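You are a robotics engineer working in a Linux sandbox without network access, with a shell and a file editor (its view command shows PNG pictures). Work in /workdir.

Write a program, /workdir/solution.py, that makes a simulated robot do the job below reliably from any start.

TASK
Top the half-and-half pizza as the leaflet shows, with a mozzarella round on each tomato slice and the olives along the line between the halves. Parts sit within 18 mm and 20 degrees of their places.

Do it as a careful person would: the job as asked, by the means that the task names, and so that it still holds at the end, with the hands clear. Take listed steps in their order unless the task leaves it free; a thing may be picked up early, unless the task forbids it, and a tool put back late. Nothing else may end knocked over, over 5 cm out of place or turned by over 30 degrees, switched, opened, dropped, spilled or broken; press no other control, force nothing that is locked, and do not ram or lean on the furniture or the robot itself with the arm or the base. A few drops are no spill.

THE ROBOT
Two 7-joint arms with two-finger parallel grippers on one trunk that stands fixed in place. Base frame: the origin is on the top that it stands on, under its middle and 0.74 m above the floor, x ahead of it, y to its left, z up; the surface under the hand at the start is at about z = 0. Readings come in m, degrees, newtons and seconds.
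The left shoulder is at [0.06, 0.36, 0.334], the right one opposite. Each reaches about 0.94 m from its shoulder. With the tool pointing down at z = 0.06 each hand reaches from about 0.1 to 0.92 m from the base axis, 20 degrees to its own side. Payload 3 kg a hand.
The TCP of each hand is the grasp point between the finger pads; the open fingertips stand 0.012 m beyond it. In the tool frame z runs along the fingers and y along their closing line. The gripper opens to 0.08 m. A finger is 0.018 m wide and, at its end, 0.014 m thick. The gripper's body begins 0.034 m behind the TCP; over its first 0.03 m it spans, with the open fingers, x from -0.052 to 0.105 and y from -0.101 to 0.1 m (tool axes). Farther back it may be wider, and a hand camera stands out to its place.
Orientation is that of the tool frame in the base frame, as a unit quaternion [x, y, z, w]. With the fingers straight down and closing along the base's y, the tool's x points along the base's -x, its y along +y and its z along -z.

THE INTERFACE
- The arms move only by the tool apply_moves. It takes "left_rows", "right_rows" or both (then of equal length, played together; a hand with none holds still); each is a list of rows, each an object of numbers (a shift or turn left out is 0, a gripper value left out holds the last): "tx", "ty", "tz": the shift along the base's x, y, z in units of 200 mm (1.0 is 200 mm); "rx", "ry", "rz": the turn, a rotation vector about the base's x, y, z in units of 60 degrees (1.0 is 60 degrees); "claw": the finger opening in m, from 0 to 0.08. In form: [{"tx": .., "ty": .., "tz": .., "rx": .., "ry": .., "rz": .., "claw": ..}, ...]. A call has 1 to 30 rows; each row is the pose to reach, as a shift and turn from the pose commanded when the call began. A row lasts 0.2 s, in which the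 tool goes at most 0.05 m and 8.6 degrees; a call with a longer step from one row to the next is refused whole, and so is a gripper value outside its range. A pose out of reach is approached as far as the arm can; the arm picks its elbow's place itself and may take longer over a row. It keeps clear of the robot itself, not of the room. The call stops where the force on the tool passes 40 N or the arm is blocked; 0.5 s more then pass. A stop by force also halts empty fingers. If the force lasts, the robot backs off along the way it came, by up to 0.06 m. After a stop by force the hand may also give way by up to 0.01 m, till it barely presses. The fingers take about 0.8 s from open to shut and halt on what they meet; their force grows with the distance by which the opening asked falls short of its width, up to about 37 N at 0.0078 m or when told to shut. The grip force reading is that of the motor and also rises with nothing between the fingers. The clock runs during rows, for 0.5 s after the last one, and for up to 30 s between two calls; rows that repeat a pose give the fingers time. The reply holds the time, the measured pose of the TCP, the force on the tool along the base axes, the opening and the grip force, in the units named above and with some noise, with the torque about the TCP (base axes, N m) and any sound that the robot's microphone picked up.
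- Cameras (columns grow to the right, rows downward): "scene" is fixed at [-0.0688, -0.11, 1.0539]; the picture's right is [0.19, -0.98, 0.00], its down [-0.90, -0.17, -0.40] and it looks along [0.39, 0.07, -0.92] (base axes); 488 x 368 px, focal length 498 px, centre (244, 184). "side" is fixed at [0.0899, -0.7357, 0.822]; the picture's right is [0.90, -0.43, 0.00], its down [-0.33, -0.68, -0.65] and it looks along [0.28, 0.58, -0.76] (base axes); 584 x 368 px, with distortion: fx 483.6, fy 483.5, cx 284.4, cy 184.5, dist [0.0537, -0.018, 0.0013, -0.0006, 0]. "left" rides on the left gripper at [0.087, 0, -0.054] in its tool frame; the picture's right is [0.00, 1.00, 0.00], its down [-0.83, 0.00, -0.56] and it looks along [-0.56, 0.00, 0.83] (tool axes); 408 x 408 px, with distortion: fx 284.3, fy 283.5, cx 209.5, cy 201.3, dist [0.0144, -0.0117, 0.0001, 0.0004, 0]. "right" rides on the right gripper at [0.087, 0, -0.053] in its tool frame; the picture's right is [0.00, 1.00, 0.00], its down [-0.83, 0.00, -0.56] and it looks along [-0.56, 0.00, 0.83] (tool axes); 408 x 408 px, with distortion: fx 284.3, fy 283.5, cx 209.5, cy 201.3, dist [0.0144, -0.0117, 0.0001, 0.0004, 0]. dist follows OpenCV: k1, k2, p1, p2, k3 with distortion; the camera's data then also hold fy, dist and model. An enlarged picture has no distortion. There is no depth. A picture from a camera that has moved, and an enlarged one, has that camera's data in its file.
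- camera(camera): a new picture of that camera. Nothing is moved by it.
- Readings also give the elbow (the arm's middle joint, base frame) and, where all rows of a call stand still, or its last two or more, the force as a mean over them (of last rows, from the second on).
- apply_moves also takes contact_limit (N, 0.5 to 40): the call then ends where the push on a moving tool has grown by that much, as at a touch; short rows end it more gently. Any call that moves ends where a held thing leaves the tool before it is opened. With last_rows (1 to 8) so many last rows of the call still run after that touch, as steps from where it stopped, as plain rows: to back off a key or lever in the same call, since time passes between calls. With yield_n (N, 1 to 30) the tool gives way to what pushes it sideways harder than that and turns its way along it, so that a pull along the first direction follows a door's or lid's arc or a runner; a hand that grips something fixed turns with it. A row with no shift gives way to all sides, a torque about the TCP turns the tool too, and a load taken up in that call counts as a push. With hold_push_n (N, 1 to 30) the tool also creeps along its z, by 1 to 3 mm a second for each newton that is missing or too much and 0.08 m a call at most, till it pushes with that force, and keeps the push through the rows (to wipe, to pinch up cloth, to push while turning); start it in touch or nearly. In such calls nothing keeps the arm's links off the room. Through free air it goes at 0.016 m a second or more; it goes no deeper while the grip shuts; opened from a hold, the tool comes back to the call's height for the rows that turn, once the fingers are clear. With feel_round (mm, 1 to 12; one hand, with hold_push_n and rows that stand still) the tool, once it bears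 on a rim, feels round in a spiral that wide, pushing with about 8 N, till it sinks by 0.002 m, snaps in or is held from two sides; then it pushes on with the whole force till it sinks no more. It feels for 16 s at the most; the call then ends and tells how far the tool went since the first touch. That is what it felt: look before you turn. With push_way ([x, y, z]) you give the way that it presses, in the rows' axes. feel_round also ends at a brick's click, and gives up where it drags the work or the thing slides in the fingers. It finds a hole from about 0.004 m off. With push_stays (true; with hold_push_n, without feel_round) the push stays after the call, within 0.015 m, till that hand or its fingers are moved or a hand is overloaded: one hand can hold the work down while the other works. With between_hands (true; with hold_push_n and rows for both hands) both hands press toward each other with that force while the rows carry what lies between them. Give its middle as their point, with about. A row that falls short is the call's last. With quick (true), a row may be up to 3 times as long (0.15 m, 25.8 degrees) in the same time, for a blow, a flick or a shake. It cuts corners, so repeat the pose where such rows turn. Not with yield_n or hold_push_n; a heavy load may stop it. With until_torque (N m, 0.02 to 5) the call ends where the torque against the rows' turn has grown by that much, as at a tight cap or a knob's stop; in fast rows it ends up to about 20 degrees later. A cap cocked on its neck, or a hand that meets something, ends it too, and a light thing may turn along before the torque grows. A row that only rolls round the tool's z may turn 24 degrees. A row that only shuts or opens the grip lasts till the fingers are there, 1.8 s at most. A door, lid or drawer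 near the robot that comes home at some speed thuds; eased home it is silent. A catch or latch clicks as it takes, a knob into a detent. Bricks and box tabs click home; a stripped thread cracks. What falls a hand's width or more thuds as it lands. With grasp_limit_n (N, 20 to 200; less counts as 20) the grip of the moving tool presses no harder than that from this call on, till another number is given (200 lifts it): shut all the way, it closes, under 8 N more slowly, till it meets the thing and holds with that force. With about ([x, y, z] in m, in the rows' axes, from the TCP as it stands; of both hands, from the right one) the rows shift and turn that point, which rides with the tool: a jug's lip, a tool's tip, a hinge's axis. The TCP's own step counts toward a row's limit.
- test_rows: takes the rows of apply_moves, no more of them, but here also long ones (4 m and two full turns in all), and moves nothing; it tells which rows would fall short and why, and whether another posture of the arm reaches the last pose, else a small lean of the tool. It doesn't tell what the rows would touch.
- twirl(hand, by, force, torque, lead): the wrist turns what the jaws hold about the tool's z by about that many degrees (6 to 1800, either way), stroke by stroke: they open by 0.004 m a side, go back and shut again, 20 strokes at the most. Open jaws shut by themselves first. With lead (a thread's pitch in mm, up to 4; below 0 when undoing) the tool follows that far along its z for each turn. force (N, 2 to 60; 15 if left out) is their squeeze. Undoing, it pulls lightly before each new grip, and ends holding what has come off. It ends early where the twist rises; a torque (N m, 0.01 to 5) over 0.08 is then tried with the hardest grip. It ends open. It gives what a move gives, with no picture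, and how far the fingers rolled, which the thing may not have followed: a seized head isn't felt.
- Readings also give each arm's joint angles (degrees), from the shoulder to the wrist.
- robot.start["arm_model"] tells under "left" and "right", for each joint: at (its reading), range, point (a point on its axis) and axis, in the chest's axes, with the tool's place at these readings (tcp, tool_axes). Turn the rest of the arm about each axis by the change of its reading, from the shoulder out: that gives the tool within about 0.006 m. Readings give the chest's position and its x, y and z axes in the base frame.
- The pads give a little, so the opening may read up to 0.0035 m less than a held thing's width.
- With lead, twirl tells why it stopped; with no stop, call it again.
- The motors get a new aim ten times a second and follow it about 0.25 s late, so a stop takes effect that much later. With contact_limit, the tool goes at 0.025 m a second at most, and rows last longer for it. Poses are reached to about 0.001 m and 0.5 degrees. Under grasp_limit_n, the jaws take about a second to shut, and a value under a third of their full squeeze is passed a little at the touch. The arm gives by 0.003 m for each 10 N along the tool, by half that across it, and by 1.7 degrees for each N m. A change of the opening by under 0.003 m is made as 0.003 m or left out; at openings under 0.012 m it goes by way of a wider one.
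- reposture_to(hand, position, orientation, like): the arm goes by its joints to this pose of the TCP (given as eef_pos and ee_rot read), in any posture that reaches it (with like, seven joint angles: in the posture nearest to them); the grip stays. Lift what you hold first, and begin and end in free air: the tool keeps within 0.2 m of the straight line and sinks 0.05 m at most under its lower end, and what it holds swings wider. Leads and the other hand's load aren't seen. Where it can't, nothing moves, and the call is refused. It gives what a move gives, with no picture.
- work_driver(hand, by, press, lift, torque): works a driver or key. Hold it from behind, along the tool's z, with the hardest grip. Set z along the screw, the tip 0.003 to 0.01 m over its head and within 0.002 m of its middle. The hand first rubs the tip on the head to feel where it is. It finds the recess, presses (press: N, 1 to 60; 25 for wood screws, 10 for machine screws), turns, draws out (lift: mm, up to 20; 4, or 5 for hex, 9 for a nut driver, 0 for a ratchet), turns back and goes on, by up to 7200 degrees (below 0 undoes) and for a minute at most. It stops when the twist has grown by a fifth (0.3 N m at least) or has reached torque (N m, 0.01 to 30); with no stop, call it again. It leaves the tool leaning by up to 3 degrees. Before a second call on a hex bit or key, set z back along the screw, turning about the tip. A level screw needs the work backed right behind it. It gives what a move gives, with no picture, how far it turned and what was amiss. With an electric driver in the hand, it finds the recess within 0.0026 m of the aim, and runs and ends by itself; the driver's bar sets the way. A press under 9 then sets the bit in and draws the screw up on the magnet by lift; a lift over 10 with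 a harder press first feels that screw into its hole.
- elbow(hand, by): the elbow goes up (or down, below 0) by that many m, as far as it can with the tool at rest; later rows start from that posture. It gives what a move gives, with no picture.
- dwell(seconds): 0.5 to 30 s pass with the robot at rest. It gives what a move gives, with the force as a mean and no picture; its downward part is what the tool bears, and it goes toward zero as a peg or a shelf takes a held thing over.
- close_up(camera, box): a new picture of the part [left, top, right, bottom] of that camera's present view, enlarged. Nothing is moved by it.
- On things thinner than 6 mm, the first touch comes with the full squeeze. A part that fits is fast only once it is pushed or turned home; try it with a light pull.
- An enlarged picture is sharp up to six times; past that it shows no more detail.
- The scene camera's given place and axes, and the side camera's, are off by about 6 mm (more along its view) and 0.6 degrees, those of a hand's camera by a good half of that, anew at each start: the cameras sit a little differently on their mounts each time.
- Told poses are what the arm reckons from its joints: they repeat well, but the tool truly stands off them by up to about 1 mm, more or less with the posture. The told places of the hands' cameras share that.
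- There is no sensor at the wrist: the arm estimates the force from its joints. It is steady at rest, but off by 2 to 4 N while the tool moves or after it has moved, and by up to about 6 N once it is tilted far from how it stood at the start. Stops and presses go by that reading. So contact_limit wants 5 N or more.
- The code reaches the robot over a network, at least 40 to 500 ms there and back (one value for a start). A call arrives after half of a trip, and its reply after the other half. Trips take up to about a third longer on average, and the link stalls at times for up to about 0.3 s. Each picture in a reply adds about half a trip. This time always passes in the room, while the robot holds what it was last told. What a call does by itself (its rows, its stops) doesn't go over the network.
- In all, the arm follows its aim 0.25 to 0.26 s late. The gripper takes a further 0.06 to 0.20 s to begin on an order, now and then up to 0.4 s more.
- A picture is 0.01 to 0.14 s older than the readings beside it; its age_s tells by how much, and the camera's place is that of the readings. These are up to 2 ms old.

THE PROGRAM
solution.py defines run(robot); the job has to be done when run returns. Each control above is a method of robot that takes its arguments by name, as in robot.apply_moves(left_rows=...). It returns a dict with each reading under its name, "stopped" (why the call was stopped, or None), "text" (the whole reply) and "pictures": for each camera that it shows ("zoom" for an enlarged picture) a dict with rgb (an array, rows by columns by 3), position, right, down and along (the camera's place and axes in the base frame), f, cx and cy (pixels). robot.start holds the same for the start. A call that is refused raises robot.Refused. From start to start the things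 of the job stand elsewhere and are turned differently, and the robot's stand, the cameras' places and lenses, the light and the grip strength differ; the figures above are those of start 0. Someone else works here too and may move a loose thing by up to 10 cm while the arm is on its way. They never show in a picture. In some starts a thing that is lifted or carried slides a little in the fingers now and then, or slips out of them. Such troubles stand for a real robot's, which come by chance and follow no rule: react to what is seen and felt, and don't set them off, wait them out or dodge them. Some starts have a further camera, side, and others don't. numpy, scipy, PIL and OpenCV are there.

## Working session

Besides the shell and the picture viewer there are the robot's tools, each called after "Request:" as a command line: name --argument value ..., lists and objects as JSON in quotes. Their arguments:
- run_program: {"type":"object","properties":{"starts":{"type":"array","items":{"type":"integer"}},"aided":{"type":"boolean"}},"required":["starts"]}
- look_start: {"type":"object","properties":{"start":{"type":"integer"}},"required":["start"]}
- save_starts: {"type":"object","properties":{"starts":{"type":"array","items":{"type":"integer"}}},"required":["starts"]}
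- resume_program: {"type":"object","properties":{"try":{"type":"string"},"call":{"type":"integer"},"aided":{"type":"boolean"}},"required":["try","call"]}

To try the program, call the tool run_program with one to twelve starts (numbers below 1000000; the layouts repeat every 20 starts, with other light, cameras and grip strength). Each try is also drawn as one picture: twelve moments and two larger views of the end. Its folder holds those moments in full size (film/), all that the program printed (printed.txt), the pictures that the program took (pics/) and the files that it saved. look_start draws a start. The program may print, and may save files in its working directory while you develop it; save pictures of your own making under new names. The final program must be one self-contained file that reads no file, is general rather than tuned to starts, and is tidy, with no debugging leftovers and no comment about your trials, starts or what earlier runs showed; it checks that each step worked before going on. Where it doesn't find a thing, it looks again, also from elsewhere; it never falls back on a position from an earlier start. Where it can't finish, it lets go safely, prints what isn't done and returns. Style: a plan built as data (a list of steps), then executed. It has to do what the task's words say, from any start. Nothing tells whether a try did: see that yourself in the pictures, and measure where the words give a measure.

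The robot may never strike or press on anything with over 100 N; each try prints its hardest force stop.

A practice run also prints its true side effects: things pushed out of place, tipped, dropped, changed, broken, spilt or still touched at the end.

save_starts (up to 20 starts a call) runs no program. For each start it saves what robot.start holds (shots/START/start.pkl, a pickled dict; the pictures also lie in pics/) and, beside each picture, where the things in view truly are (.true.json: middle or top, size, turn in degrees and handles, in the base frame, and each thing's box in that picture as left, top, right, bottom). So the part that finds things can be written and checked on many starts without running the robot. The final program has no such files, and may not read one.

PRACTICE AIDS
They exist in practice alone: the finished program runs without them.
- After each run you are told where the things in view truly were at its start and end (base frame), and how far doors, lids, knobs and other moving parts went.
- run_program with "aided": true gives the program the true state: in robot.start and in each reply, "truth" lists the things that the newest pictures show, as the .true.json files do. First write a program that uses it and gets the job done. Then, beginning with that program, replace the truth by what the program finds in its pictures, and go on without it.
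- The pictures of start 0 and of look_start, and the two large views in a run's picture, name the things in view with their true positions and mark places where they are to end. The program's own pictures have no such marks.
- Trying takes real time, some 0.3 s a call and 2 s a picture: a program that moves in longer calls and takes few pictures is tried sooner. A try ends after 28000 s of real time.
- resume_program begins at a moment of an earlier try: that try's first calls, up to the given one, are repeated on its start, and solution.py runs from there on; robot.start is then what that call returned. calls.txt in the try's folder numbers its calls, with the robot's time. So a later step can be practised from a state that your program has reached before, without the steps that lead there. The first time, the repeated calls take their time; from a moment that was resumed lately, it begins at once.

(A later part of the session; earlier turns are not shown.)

Request:
run_program --starts '[60,62,63,64,65,66,67,71,73,77]' --aided true

```text
start 60: the program ran to its end; ended at 971 s after 641 calls; force stops 0; side effects: none; picture: runs/030_start60/film.png
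truly, at the start (base frame, m): calabresa slice middle [0.241, 0.284, 0.009], turned -168.0 degrees; calabresa slice middle [0.306, 0.288, 0.009], turned -107.0 degrees; calabresa slice middle [0.366, 0.29, 0.009], turned -92.0 degrees; calabresa slice middle [0.43, 0.295, 0.009], turned -121.0 degrees; mushroom cap middle [0.27, 0.187, 0.012], turned -157.0 degrees; mushroom cap middle [0.342, 0.189, 0.012], turned 16.0 degrees; mushroom cap middle [0.409, 0.192, 0.012], turned 34.0 degrees; tomato slice middle [0.329, -0.437, 0.009], turned 135.0 degrees; tomato slice middle [0.39, -0.433, 0.009], turned -159.0 degrees; tomato slice middle [0.45, -0.433, 0.009], turned -82.0 degrees; tomato slice middle [0.513, -0.434, 0.009], turned -109.0 degrees; mozzarella round middle [0.328, -0.375, 0.01], turned -68.0 degrees; mozzarella round middle [0.391, -0.375, 0.01], turned -149.0 degrees; mozzarella round middle [0.452, -0.375, 0.01], turned 73.0 degrees; mozzarella round middle [0.515, -0.374, 0.01], turned 2.0 degrees; black olive middle [0.358, -0.321, 0.014], turned -131.0 degrees
truly, at the end (base frame, m): calabresa slice middle [0.298, -0.043, 0.026], turned -169.0 degrees; calabresa slice middle [0.348, -0.003, 0.026], turned -142.0 degrees; calabresa slice middle [0.411, -0.004, 0.026], turned -175.0 degrees; calabresa slice middle [0.461, -0.044, 0.026], turned -96.0 degrees; mushroom cap middle [0.339, -0.062, 0.029], turned -138.0 degrees; mushroom cap middle [0.38, -0.04, 0.029], turned 50.0 degrees; mushroom cap middle [0.42, -0.062, 0.029], turned 65.0 degrees; tomato slice middle [0.298, -0.136, 0.026], turned 104.0 degrees; tomato slice middle [0.347, -0.177, 0.026], turned -59.0 degrees; tomato slice middle [0.41, -0.177, 0.026], turned 56.0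 degrees; tomato slice middle [0.458, -0.136, 0.026], turned -85.0 degrees; mozzarella round middle [0.299, -0.135, 0.037], turned -21.0 degrees; mozzarella round middle [0.347, -0.177, 0.037], turned -114.0 degrees; mozzarella round middle [0.409, -0.176, 0.037], turned 104.0 degrees; mozzarella round middle [0.458, -0.134, 0.037], turned 33.0 degrees; black olive middle [0.282, -0.089, 0.032], turned -73.0 degrees
Moving the mushroom cap: it is not where it was

start 62: the program ran to its end; ended at 852 s after 617 calls; force stops 0; side effects: none; picture: runs/030_start62/film.png
truly, at the start (base frame, m): calabresa slice middle [0.302, 0.384, 0.009], turned -169.0 degrees; calabresa slice middle [0.366, 0.386, 0.009], turned -109.0 degrees; calabresa slice middle [0.426, 0.387, 0.009], turned -93.0 degrees; calabresa slice middle [0.491, 0.39, 0.009], turned -122.0 degrees; mushroom cap middle [0.328, 0.286, 0.012], turned -158.0 degrees; mushroom cap middle [0.4, 0.286, 0.012], turned 14.0 degrees; mushroom cap middle [0.467, 0.288, 0.012], turned 32.0 degrees; tomato slice middle [0.274, -0.365, 0.009], turned 130.0 degrees; tomato slice middle [0.336, -0.367, 0.009], turned -164.0 degrees; tomato slice middle [0.395, -0.371, 0.009], turned -87.0 degrees; tomato slice middle [0.458, -0.378, 0.009], turned -113.0 degrees; mozzarella round middle [0.278, -0.303, 0.01], turned -72.0 degrees; mozzarella round middle [0.341, -0.309, 0.01], turned -154.0 degrees; mozzarella round middle [0.402, -0.314, 0.01], turned 69.0 degrees; mozzarella round middle [0.464, -0.318, 0.01], turned -3.0 degrees; black olive middle [0.313, -0.252, 0.014], turned -135.0 degrees
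truly, at the end (base frame, m): calabresa slice middle [0.3, 0.056, 0.026], turned 158.0 degrees; calabresa slice middle [0.349, 0.097, 0.026], turned -166.0 degrees; calabresa slice middle [0.412, 0.097, 0.026], turned 170.0 degrees; calabresa slice middle [0.461, 0.056, 0.026], turned -114.0 degrees; mushroom cap middle [0.34, 0.038, 0.029], turned -156.0 degrees; mushroom cap middle [0.38, 0.058, 0.029], turned -56.0 degrees; mushroom cap middle [0.421, 0.038, 0.029], turned 31.0 degrees; tomato slice middle [0.298, -0.035, 0.026], turned 110.0 degrees; tomato slice middle [0.348, -0.076, 0.026], turned -63.0 degrees; tomato slice middle [0.411, -0.077, 0.026], turned -36.0 degrees; tomato slice middle [0.459, -0.037, 0.026], turned -77.0 degrees; mozzarella round middle [0.3, -0.035, 0.037], turned -33.0 degrees; mozzarella round middle [0.348, -0.076, 0.037], turned -119.0 degrees; mozzarella round middle [0.411, -0.077, 0.037], turned 100.0 degrees; mozzarella round middle [0.458, -0.036, 0.037], turned 31.0 degrees; black olive middle [0.282, 0.01, 0.032], turned -89.0 degrees

start 63: the program ran to its end; ended at 1076 s after 628 calls; force stops 0; side effects: none; picture: runs/030_start63/film.png
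truly, at the start (base frame, m): calabresa slice middle [0.255, 0.565, 0.009], turned -173.0 degrees; calabresa slice middle [0.32, 0.563, 0.009], turned -112.0 degrees; calabresa slice middle [0.379, 0.561, 0.009], turned -97.0 degrees; calabresa slice middle [0.444, 0.56, 0.009], turned -126.0 degrees; mushroom cap middle [0.275, 0.466, 0.012], turned -162.0 degrees; mushroom cap middle [0.347, 0.462, 0.012], turned 11.0 degrees; mushroom cap middle [0.414, 0.459, 0.012], turned 29.0 degrees; tomato slice middle [0.191, -0.182, 0.009], turned 149.0 degrees; tomato slice middle [0.25, -0.164, 0.009], turned -145.0 degrees; tomato slice middle [0.307, -0.149, 0.009], turned -68.0 degrees; tomato slice middle [0.369, -0.135, 0.009], turned -94.0 degrees; mozzarella round middle [0.175, -0.123, 0.01], turned -53.0 degrees; mozzarella round middle [0.236, -0.108, 0.01], turned -135.0 degrees; mozzarella round middle [0.295, -0.092, 0.01], turned 87.0 degrees; mozzarella round middle [0.356, -0.076, 0.01], turned 16.0 degrees; black olive middle [0.191, -0.063, 0.014], turned -117.0 degrees
truly, at the end (base frame, m): calabresa slice middle [0.299, 0.257, 0.026], turned 142.0 degrees; calabresa slice middle [0.349, 0.298, 0.026], turned 162.0 degrees; calabresa slice middle [0.411, 0.296, 0.026], turned 136.0 degrees; calabresa slice middle [0.46, 0.256, 0.026], turned -138.0 degrees; mushroom cap middle [0.34, 0.238, 0.029], turned 163.0 degrees; mushroom cap middle [0.378, 0.258, 0.029], turned -92.0 degrees; mushroom cap middle [0.419, 0.239, 0.029], turned 19.0 degrees; tomato slice middle [0.298, 0.164, 0.026], turned 111.0 degrees; tomato slice middle [0.346, 0.123, 0.026], turned -141.0 degrees; tomato slice middle [0.41, 0.123, 0.026], turned -20.0 degrees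; tomato slice middle [0.458, 0.163, 0.026], turned -163.0 degrees; mozzarella round middle [0.298, 0.164, 0.037], turned -32.0 degrees; mozzarella round middle [0.346, 0.124, 0.037], turned -131.0 degrees; mozzarella round middle [0.41, 0.123, 0.037], turned 93.0 degrees; mozzarella round middle [0.458, 0.164, 0.037], turned 25.0 degrees; black olive middle [0.283, 0.211, 0.032], turned -30.0 degrees
Moving the mushroom cap: it is not where it was

start 64: the program ran to its end; ended at 1056 s after 596 calls; force stops 0; side effects: none; picture: runs/030_start64/film.png
truly, at the start (base frame, m): calabresa slice middle [0.237, 0.55, 0.009], turned -147.0 degrees; calabresa slice middle [0.296, 0.577, 0.009], turned -86.0 degrees; calabresa slice middle [0.351, 0.601, 0.009], turned -71.0 degrees; calabresa slice middle [0.409, 0.63, 0.009], turned -100.0 degrees; mushroom cap middle [0.299, 0.471, 0.012], turned -136.0 degrees; mushroom cap middle [0.366, 0.498, 0.012], turned 37.0 degrees; mushroom cap middle [0.427, 0.526, 0.012], turned 55.0 degrees; tomato slice middle [0.167, -0.165, 0.009], turned 143.0 degrees; tomato slice middle [0.227, -0.154, 0.009], turned -151.0 degrees; tomato slice middle [0.285, -0.145, 0.009], turned -75.0 degrees; tomato slice middle [0.349, -0.138, 0.009], turned -101.0 degrees; mozzarella round middle [0.157, -0.104, 0.01], turned -60.0 degrees; mozzarella round middle [0.219, -0.096, 0.01], turned -141.0 degrees; mozzarella round middle [0.28, -0.088, 0.01], turned 81.0 degrees; mozzarella round middle [0.342, -0.079, 0.01], turned 10.0 degrees; black olive middle [0.18, -0.047, 0.014], turned -123.0 degrees
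truly, at the end (base frame, m): calabresa slice middle [0.3, 0.256, 0.026], turned 143.0 degrees; calabresa slice middle [0.349, 0.297, 0.026], turned -175.0 degrees; calabresa slice middle [0.412, 0.296, 0.026], turned -55.0 degrees; calabresa slice middle [0.461, 0.256, 0.026], turned -141.0 degrees; mushroom cap middle [0.34, 0.238, 0.029], turned -179.0 degrees; mushroom cap middle [0.38, 0.259, 0.029], turned -69.0 degrees; mushroom cap middle [0.42, 0.237, 0.029], turned 32.0 degrees; tomato slice middle [0.301, 0.164, 0.026], turned 102.0 degrees; tomato slice middle [0.35, 0.124, 0.026], turned -148.0 degrees; tomato slice middle [0.412, 0.124, 0.026], turned -24.0 degrees; tomato slice middle [0.461, 0.164, 0.026], turned -156.0 degrees; mozzarella round middle [0.301, 0.165, 0.037], turned -64.0 degrees; mozzarella round middle [0.349, 0.123, 0.037], turned -141.0 degrees; mozzarella round middle [0.412, 0.123, 0.037], turned 84.0 degrees; mozzarella round middle [0.462, 0.164, 0.037], turned 23.0 degrees; black olive middle [0.283, 0.21, 0.032], turned -104.0 degrees

start 65: the program ran to its end; ended at 942 s after 670 calls; force stops 0; side effects: none; picture: runs/030_start65/film.png
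truly, at the start (base frame, m): calabresa slice middle [0.252, 0.482, 0.009], turned -177.0 degrees; calabresa slice middle [0.316, 0.475, 0.009], turned -116.0 degrees; calabresa slice middle [0.375, 0.468, 0.009], turned -101.0 degrees; calabresa slice middle [0.44, 0.463, 0.009], turned -130.0 degrees; mushroom cap middle [0.265, 0.382, 0.012], turned -166.0 degrees; mushroom cap middle [0.336, 0.372, 0.012], turned 7.0 degrees; mushroom cap middle [0.403, 0.365, 0.012], turned 24.0 degrees; tomato slice middle [0.179, -0.241, 0.009], turned 133.0 degrees; tomato slice middle [0.241, -0.24, 0.009], turned -161.0 degrees; tomato slice middle [0.3, -0.24, 0.009], turned -84.0 degrees; tomato slice middle [0.363, -0.243, 0.009], turned -110.0 degrees; mozzarella round middle [0.179, -0.179, 0.01], turned -69.0 degrees; mozzarella round middle [0.242, -0.181, 0.01], turned -150.0 degrees; mozzarella round middle [0.304, -0.183, 0.01], turned 72.0 degrees; mozzarella round middle [0.366, -0.184, 0.01], turned 1.0 degrees; black olive middle [0.212, -0.126, 0.014], turned -132.0 degrees
truly, at the end (base frame, m): calabresa slice middle [0.3, 0.158, 0.026], turned 125.0 degrees; calabresa slice middle [0.349, 0.198, 0.026], turned 136.0 degrees; calabresa slice middle [0.413, 0.198, 0.026], turned 145.0 degrees; calabresa slice middle [0.461, 0.156, 0.026], turned -132.0 degrees; mushroom cap middle [0.34, 0.139, 0.029], turned 175.0 degrees; mushroom cap middle [0.381, 0.16, 0.029], turned -77.0 degrees; mushroom cap middle [0.42, 0.138, 0.029], turned 12.0 degrees; tomato slice middle [0.302, 0.065, 0.026], turned 109.0 degrees; tomato slice middle [0.35, 0.025, 0.026], turned -152.0 degrees; tomato slice middle [0.413, 0.024, 0.026], turned -43.0 degrees; tomato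 slice middle [0.462, 0.064, 0.026], turned -179.0 degrees; mozzarella round middle [0.302, 0.065, 0.037], turned -45.0 degrees; mozzarella round middle [0.351, 0.025, 0.037], turned -142.0 degrees; mozzarella round middle [0.413, 0.024, 0.037], turned 83.0 degrees; mozzarella round middle [0.462, 0.064, 0.037], turned 18.0 degrees; black olive middle [0.285, 0.112, 0.032], turned -126.0 degrees
Moving the calabresa slice: it is not where it was

start 66: the program ran to its end; ended at 872 s after 657 calls; force stops 0; side effects: none; picture: runs/030_start66/film.png
truly, at the start (base frame, m): calabresa slice middle [0.314, 0.514, 0.009], turned 173.0 degrees; calabresa slice middle [0.376, 0.496, 0.009], turned -127.0 degrees; calabresa slice middle [0.433, 0.478, 0.009], turned -111.0 degrees; calabresa slice middle [0.496, 0.462, 0.009], turned -140.0 degrees; mushroom cap middle [0.309, 0.413, 0.012], turned -176.0 degrees; mushroom cap middle [0.378, 0.391, 0.012], turned -3.0 degrees; mushroom cap middle [0.442, 0.372, 0.012], turned 14.0 degrees; tomato slice middle [0.177, -0.255, 0.009], turned 137.0 degrees; tomato slice middle [0.239, -0.25, 0.009], turned -157.0 degrees; tomato slice middle [0.298, -0.247, 0.009], turned -80.0 degrees; tomato slice middle [0.361, -0.246, 0.009], turned -107.0 degrees; mozzarella round middle [0.174, -0.193, 0.01], turned -66.0 degrees; mozzarella round middle [0.237, -0.191, 0.01], turned -147.0 degrees; mozzarella round middle [0.298, -0.189, 0.01], turned 75.0 degrees; mozzarella round middle [0.36, -0.186, 0.01], turned 4.0 degrees; black olive middle [0.203, -0.138, 0.014], turned -129.0 degrees
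truly, at the end (base frame, m): calabresa slice middle [0.3, 0.157, 0.026], turned 136.0 degrees; calabresa slice middle [0.348, 0.198, 0.026], turned 155.0 degrees; calabresa slice middle [0.411, 0.196, 0.026], turned 137.0 degrees; calabresa slice middle [0.461, 0.156, 0.026], turned -141.0 degrees; mushroom cap middle [0.34, 0.138, 0.029], turned 153.0 degrees; mushroom cap middle [0.379, 0.158, 0.029], turned -91.0 degrees; mushroom cap middle [0.421, 0.138, 0.029], turned 16.0 degrees; tomato slice middle [0.298, 0.065, 0.026], turned 111.0 degrees; tomato slice middle [0.346, 0.024, 0.026], turned -156.0 degrees; tomato slice middle [0.41, 0.024, 0.026], turned -43.0 degrees; tomato slice middle [0.457, 0.065, 0.026], turned -76.0 degrees; mozzarella round middle [0.298, 0.065, 0.037], turned -41.0 degrees; mozzarella round middle [0.347, 0.024, 0.037], turned -137.0 degrees; mozzarella round middle [0.41, 0.024, 0.037], turned 88.0 degrees; mozzarella round middle [0.457, 0.065, 0.037], turned 21.0 degrees; black olive middle [0.283, 0.112, 0.032], turned -113.0 degrees

start 67: the program ran to its end; ended at 803 s after 610 calls; force stops 0; side effects: none; picture: runs/030_start67/film.png
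truly, at the start (base frame, m): calabresa slice middle [0.251, 0.346, 0.009], turned -159.0 degrees; calabresa slice middle [0.314, 0.359, 0.009], turned -99.0 degrees; calabresa slice middle [0.373, 0.37, 0.009], turned -84.0 degrees; calabresa slice middle [0.436, 0.385, 0.009], turned -113.0 degrees; mushroom cap middle [0.293, 0.255, 0.012], turned -149.0 degrees; mushroom cap middle [0.365, 0.267, 0.012], turned 24.0 degrees; mushroom cap middle [0.43, 0.28, 0.012], turned 42.0 degrees; tomato slice middle [0.312, -0.373, 0.009], turned 146.0 degrees; tomato slice middle [0.372, -0.358, 0.009], turned -148.0 degrees; tomato slice middle [0.43, -0.346, 0.009], turned -71.0 degrees; tomato slice middle [0.492, -0.335, 0.009], turned -97.0 degrees; mozzarella round middle [0.299, -0.313, 0.01], turned -56.0 degrees; mozzarella round middle [0.361, -0.301, 0.01], turned -138.0 degrees; mozzarella round middle [0.421, -0.289, 0.01], turned 84.0 degrees; mozzarella round middle [0.482, -0.276, 0.01], turned 13.0 degrees; black olive middle [0.318, -0.254, 0.014], turned -120.0 degrees
truly, at the end (base frame, m): calabresa slice middle [0.301, 0.057, 0.026], turned -177.0 degrees; calabresa slice middle [0.35, 0.097, 0.026], turned -147.0 degrees; calabresa slice middle [0.413, 0.095, 0.026], turned 178.0 degrees; calabresa slice middle [0.461, 0.055, 0.026], turned -103.0 degrees; mushroom cap middle [0.34, 0.038, 0.029], turned -144.0 degrees; mushroom cap middle [0.381, 0.058, 0.029], turned -41.0 degrees; mushroom cap middle [0.421, 0.037, 0.029], turned 62.0 degrees; tomato slice middle [0.3, -0.035, 0.026], turned 178.0 degrees; tomato slice middle [0.347, -0.077, 0.026], turned -74.0 degrees; tomato slice middle [0.41, -0.078, 0.026], turned 45.0 degrees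; tomato slice middle [0.46, -0.037, 0.026], turned -92.0 degrees; mozzarella round middle [0.3, -0.034, 0.037], turned -14.0 degrees; mozzarella round middle [0.348, -0.077, 0.037], turned -104.0 degrees; mozzarella round middle [0.411, -0.078, 0.037], turned 113.0 degrees; mozzarella round middle [0.46, -0.036, 0.037], turned 40.0 degrees; black olive middle [0.283, 0.011, 0.032], turned -113.0 degrees

start 71: the program ran to its end; ended at 987 s after 694 calls; force stops 0; side effects: none; picture: runs/030_start71/film.png
truly, at the start (base frame, m): calabresa slice middle [0.222, 0.366, 0.009], turned -170.0 degrees; calabresa slice middle [0.287, 0.367, 0.009], turned -109.0 degrees; calabresa slice middle [0.346, 0.368, 0.009], turned -94.0 degrees; calabresa slice middle [0.411, 0.371, 0.009], turned -123.0 degrees; mushroom cap middle [0.248, 0.268, 0.012], turned -159.0 degrees; mushroom cap middle [0.32, 0.267, 0.012], turned 14.0 degrees; mushroom cap middle [0.387, 0.268, 0.012], turned 32.0 degrees; tomato slice middle [0.241, -0.371, 0.009], turned 132.0 degrees; tomato slice middle [0.302, -0.371, 0.009], turned -162.0 degrees; tomato slice middle [0.361, -0.373, 0.009], turned -85.0 degrees; tomato slice middle [0.424, -0.378, 0.009], turned -111.0 degrees; mozzarella round middle [0.242, -0.309, 0.01], turned -70.0 degrees; mozzarella round middle [0.305, -0.313, 0.01], turned -152.0 degrees; mozzarella round middle [0.366, -0.316, 0.01], turned 70.0 degrees; mozzarella round middle [0.429, -0.318, 0.01], turned -1.0 degrees; black olive middle [0.275, -0.257, 0.014], turned -134.0 degrees
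truly, at the end (base frame, m): calabresa slice middle [0.251, 0.057, 0.026], turned 131.0 degrees; calabresa slice middle [0.3, 0.098, 0.026], turned -158.0 degrees; calabresa slice middle [0.364, 0.097, 0.026], turned 179.0 degrees; calabresa slice middle [0.411, 0.055, 0.026], turned -111.0 degrees; mushroom cap middle [0.291, 0.038, 0.029], turned -147.0 degrees; mushroom cap middle [0.332, 0.06, 0.029], turned 31.0 degrees; mushroom cap middle [0.371, 0.038, 0.029], turned 45.0 degrees; tomato slice middle [0.251, -0.036, 0.026], turned 105.0 degrees; tomato slice middle [0.298, -0.076, 0.026], turned -64.0 degrees; tomato slice middle [0.361, -0.078, 0.026], turned 51.0 degrees; tomato slice middle [0.411, -0.038, 0.026], turned -175.0 degrees; mozzarella round middle [0.251, -0.035, 0.037], turned -26.0 degrees; mozzarella round middle [0.299, -0.076, 0.037], turned -113.0 degrees; mozzarella round middle [0.362, -0.077, 0.037], turned 105.0 degrees; mozzarella round middle [0.411, -0.037, 0.037], turned 36.0 degrees; black olive middle [0.234, 0.012, 0.032], turned -98.0 degrees

start 73: the program ran to its end; ended at 1019 s after 668 calls; force stops 0; side effects: none; picture: runs/030_start73/film.png
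truly, at the start (base frame, m): calabresa slice middle [0.185, 0.275, 0.009], turned -175.0 degrees; calabresa slice middle [0.25, 0.271, 0.009], turned -114.0 degrees; calabresa slice middle [0.309, 0.266, 0.009], turned -99.0 degrees; calabresa slice middle [0.374, 0.264, 0.009], turned -128.0 degrees; mushroom cap middle [0.202, 0.176, 0.012], turned -164.0 degrees; mushroom cap middle [0.274, 0.169, 0.012], turned 9.0 degrees; mushroom cap middle [0.341, 0.164, 0.012], turned 27.0 degrees; tomato slice middle [0.221, -0.437, 0.009], turned 119.0 degrees; tomato slice middle [0.281, -0.45, 0.009], turned -175.0 degrees; tomato slice middle [0.338, -0.465, 0.009], turned -98.0 degrees; tomato slice middle [0.399, -0.484, 0.009], turned -124.0 degrees; mozzarella round middle [0.236, -0.377, 0.01], turned -83.0 degrees; mozzarella round middle [0.297, -0.394, 0.01], turned -165.0 degrees; mozzarella round middle [0.356, -0.411, 0.01], turned 57.0 degrees; mozzarella round middle [0.416, -0.427, 0.01], turned -14.0 degrees; black olive middle [0.28, -0.333, 0.014], turned -147.0 degrees
truly, at the end (base frame, m): calabresa slice middle [0.301, -0.042, 0.026], turned 160.0 degrees; calabresa slice middle [0.35, -0.002, 0.026], turned -140.0 degrees; calabresa slice middle [0.413, -0.001, 0.026], turned -164.0 degrees; calabresa slice middle [0.462, -0.044, 0.026], turned -96.0 degrees; mushroom cap middle [0.341, -0.061, 0.029], turned -127.0 degrees; mushroom cap middle [0.382, -0.04, 0.029], turned -31.0 degrees; mushroom cap middle [0.421, -0.062, 0.029], turned 52.0 degrees; tomato slice middle [0.302, -0.136, 0.026], turned 103.0 degrees; tomato slice middle [0.349, -0.177, 0.026], turned -74.0 degrees; tomato slice middle [0.411, -0.178, 0.026], turned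 50.0 degrees; tomato slice middle [0.46, -0.137, 0.026], turned -85.0 degrees; mozzarella round middle [0.302, -0.136, 0.037], turned -35.0 degrees; mozzarella round middle [0.348, -0.177, 0.037], turned -123.0 degrees; mozzarella round middle [0.412, -0.177, 0.037], turned 95.0 degrees; mozzarella round middle [0.461, -0.137, 0.037], turned 27.0 degrees; black olive middle [0.284, -0.088, 0.032], turned -94.0 degrees

start 77: the program ran to its end; ended at 1153 s after 654 calls; force stops 0; side effects: none; picture: runs/030_start77/film.png
truly, at the start (base frame, m): calabresa slice middle [0.242, 0.243, 0.009], turned -143.0 degrees; calabresa slice middle [0.299, 0.273, 0.009], turned -83.0 degrees; calabresa slice middle [0.353, 0.3, 0.009], turned -67.0 degrees; calabresa slice middle [0.409, 0.332, 0.009], turned -96.0 degrees; mushroom cap middle [0.309, 0.167, 0.012], turned -132.0 degrees; mushroom cap middle [0.374, 0.199, 0.012], turned 41.0 degrees; mushroom cap middle [0.433, 0.23, 0.012], turned 58.0 degrees; tomato slice middle [0.201, -0.446, 0.009], turned 126.0 degrees; tomato slice middle [0.262, -0.453, 0.009], turned -168.0 degrees; tomato slice middle [0.321, -0.461, 0.009], turned -92.0 degrees; tomato slice middle [0.383, -0.473, 0.009], turned -118.0 degrees; mozzarella round middle [0.21, -0.385, 0.01], turned -77.0 degrees; mozzarella round middle [0.272, -0.395, 0.01], turned -158.0 degrees; mozzarella round middle [0.332, -0.405, 0.01], turned 64.0 degrees; mozzarella round middle [0.394, -0.414, 0.01], turned -7.0 degrees; black olive middle [0.249, -0.336, 0.014], turned -140.0 degrees
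truly, at the end (base frame, m): calabresa slice middle [0.301, -0.044, 0.026], turned -150.0 degrees; calabresa slice middle [0.349, -0.003, 0.026], turned -114.0 degrees; calabresa slice middle [0.413, -0.003, 0.026], turned -142.0 degrees; calabresa slice middle [0.461, -0.044, 0.026], turned -83.0 degrees; mushroom cap middle [0.34, -0.063, 0.029], turned -116.0 degrees; mushroom cap middle [0.38, -0.041, 0.029], turned -13.0 degrees; mushroom cap middle [0.422, -0.063, 0.029], turned 68.0 degrees; tomato slice middle [0.301, -0.137, 0.026], turned -170.0 degrees; tomato slice middle [0.349, -0.177, 0.026], turned -76.0 degrees; tomato slice middle [0.412, -0.177, 0.026], turned 52.0 degrees; tomato slice middle [0.461, -0.138, 0.026], turned -174.0 degrees; mozzarella round middle [0.302, -0.137, 0.037], turned -24.0 degrees; mozzarella round middle [0.35, -0.178, 0.037], turned -117.0 degrees; mozzarella round middle [0.413, -0.176, 0.037], turned 102.0 degrees; mozzarella round middle [0.461, -0.137, 0.037], turned 31.0 degrees; black olive middle [0.284, -0.091, 0.032], turned -93.0 degrees
```

```bash
cd /workdir/dev; python3 summ.py 030 | grep -v 'held True' | cut -c1-130 | head -90
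```

```text
== 030_start60 END calls 641 cpu 76
   mush 145 MISHAP call 266 it is not where it was
   oliv 180 LOOKAT cala [413 -2] True 639
   final n 18 maxoff 4 minscore 0.40  cala0 mush0 toma0 mozz0 oliv0 all 19
   held>=0.53 force 0.07..2.65 sight>=0.57 err<=1.8 tilt<=35 clear>=1.0 
== 030_start62 END calls 617 cpu 75
   oliv 180 LOOKAT cala [462 57] True 609
   oliv 180 LOOKAT oliv [478 10] True 615
   final n 18 maxoff 2 minscore 0.49  cala0 mush0 toma0 mozz0 oliv0 all 18
   held>=1.00 force 0.03..2.10 sight>=0.64 err<=1.4 tilt<=35 clear>=3.9 
== 030_start63 END calls 628 cpu 78
   mush 145 MISHAP call 249 it is not where it was
   mush 145 LOOKAT mush [275 466] True 254
   toma -110 STOP call 398 stopped in row 1 (right hand): the held thing left the tool; the commanded pose is now the measured one
   oliv 180 LOOKAT cala [461 258] True 627
   final n 18 maxoff 4 minscore 0.42  cala0 mush0 toma0 mozz0 oliv0 all 18
   held>=1.00 force 0.03..2.55 sight>=0.62 err<=1.7 tilt<=25 clear>=5.2 
== 030_start64 END calls 596 cpu 74
   oliv 180 LOOKAT cala [461 256] True 595
   final n 18 maxoff 3 minscore 0.44  cala0 mush0 toma0 mozz0 oliv0 all 18
   held>=1.00 force 0.05..2.00 sight>=0.71 err<=1.5 tilt<=25 clear>=5.0 
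== 030_start65 END calls 670 cpu 81
   cala 110 MISHAP call 134 it is not where it was
   oliv 180 LOOKAT cala [413 197] True 662
   oliv 180 LOOKAT oliv [478 109] True 668
   final n 18 maxoff 4 minscore 0.50  cala0 mush0 toma0 mozz0 oliv0 all 19
   held>=1.00 force 0.03..1.80 sight>=0.60 err<=1.8 tilt<=40 clear>=3.6 
== 030_start66 END calls 657 cpu 77
   oliv 180 LOOKAT cala [462 157] True 655
   final n 18 maxoff 5 minscore 0.38  cala0 mush0 toma0 mozz0 oliv0 all 18
   held>=1.00 force 0.03..1.90 sight>=0.58 err<=2.2 tilt<=40 clear>=2.7 
== 030_start67 END calls 610 cpu 75
   oliv 180 LOOKAT cala [412 98] True 602
   oliv 180 LOOKAT oliv [477 11] True 608
   final n 18 maxoff 3 minscore 0.42  cala0 mush0 toma0 mozz0 oliv0 all 18
   held>=0.86 force 0.15..2.55 sight>=0.63 err<=1.8 tilt<=35 clear>=5.0 
== 030_start71 END calls 694 cpu 78
   cala 110 STOP call 157 stopped in row 1 (left hand): the held thing left the tool; the commanded pose is now the measured one
   toma -150 STOP call 462 stopped in row 1 (right hand): the held thing left the tool; the commanded pose is now the measured one
   oliv 180 LOOKAT cala [412 54] True 692
   final n 18 maxoff 3 minscore 0.48  cala0 mush0 toma0 mozz0 oliv0 all 18
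   held>=0.79 force 0.03..1.95 sight>=0.59 err<=2.1 tilt<=40 clear>=3.3 
== 030_start73 END calls 668 cpu 77
   mush 90 ELBOW [0.1501, 0.1942, 0.6009] [0.0431, -0.3411, 0.6597]
   toma -70 STOP call 362 stopped in row 1 (right hand): the held thing left the tool; the commanded pose is now the measured one
   oliv 180 LOOKAT cala [411 -3] True 666
   final n 18 maxoff 4 minscore 0.44  cala0 mush0 toma0 mozz0 oliv0 all 18
   held>=1.00 force 0.22..2.75 sight>=0.54 err<=1.9 tilt<=40 clear>=1.5 
== 030_start77 END calls 654 cpu 77
   cala 30 STOP call 96 stopped in row 1 (left hand): the held thing left the tool; the commanded pose is now the measured one
   oliv 180 LOOKAT cala [412 -2] True 652
   final n 18 maxoff 5 minscore 0.44  cala0 mush0 toma0 mozz0 oliv0 all 18
   held>=0.76 force 0.22..2.40 sight>=0.60 err<=1.4 tilt<=40 clear>=1.1 
```

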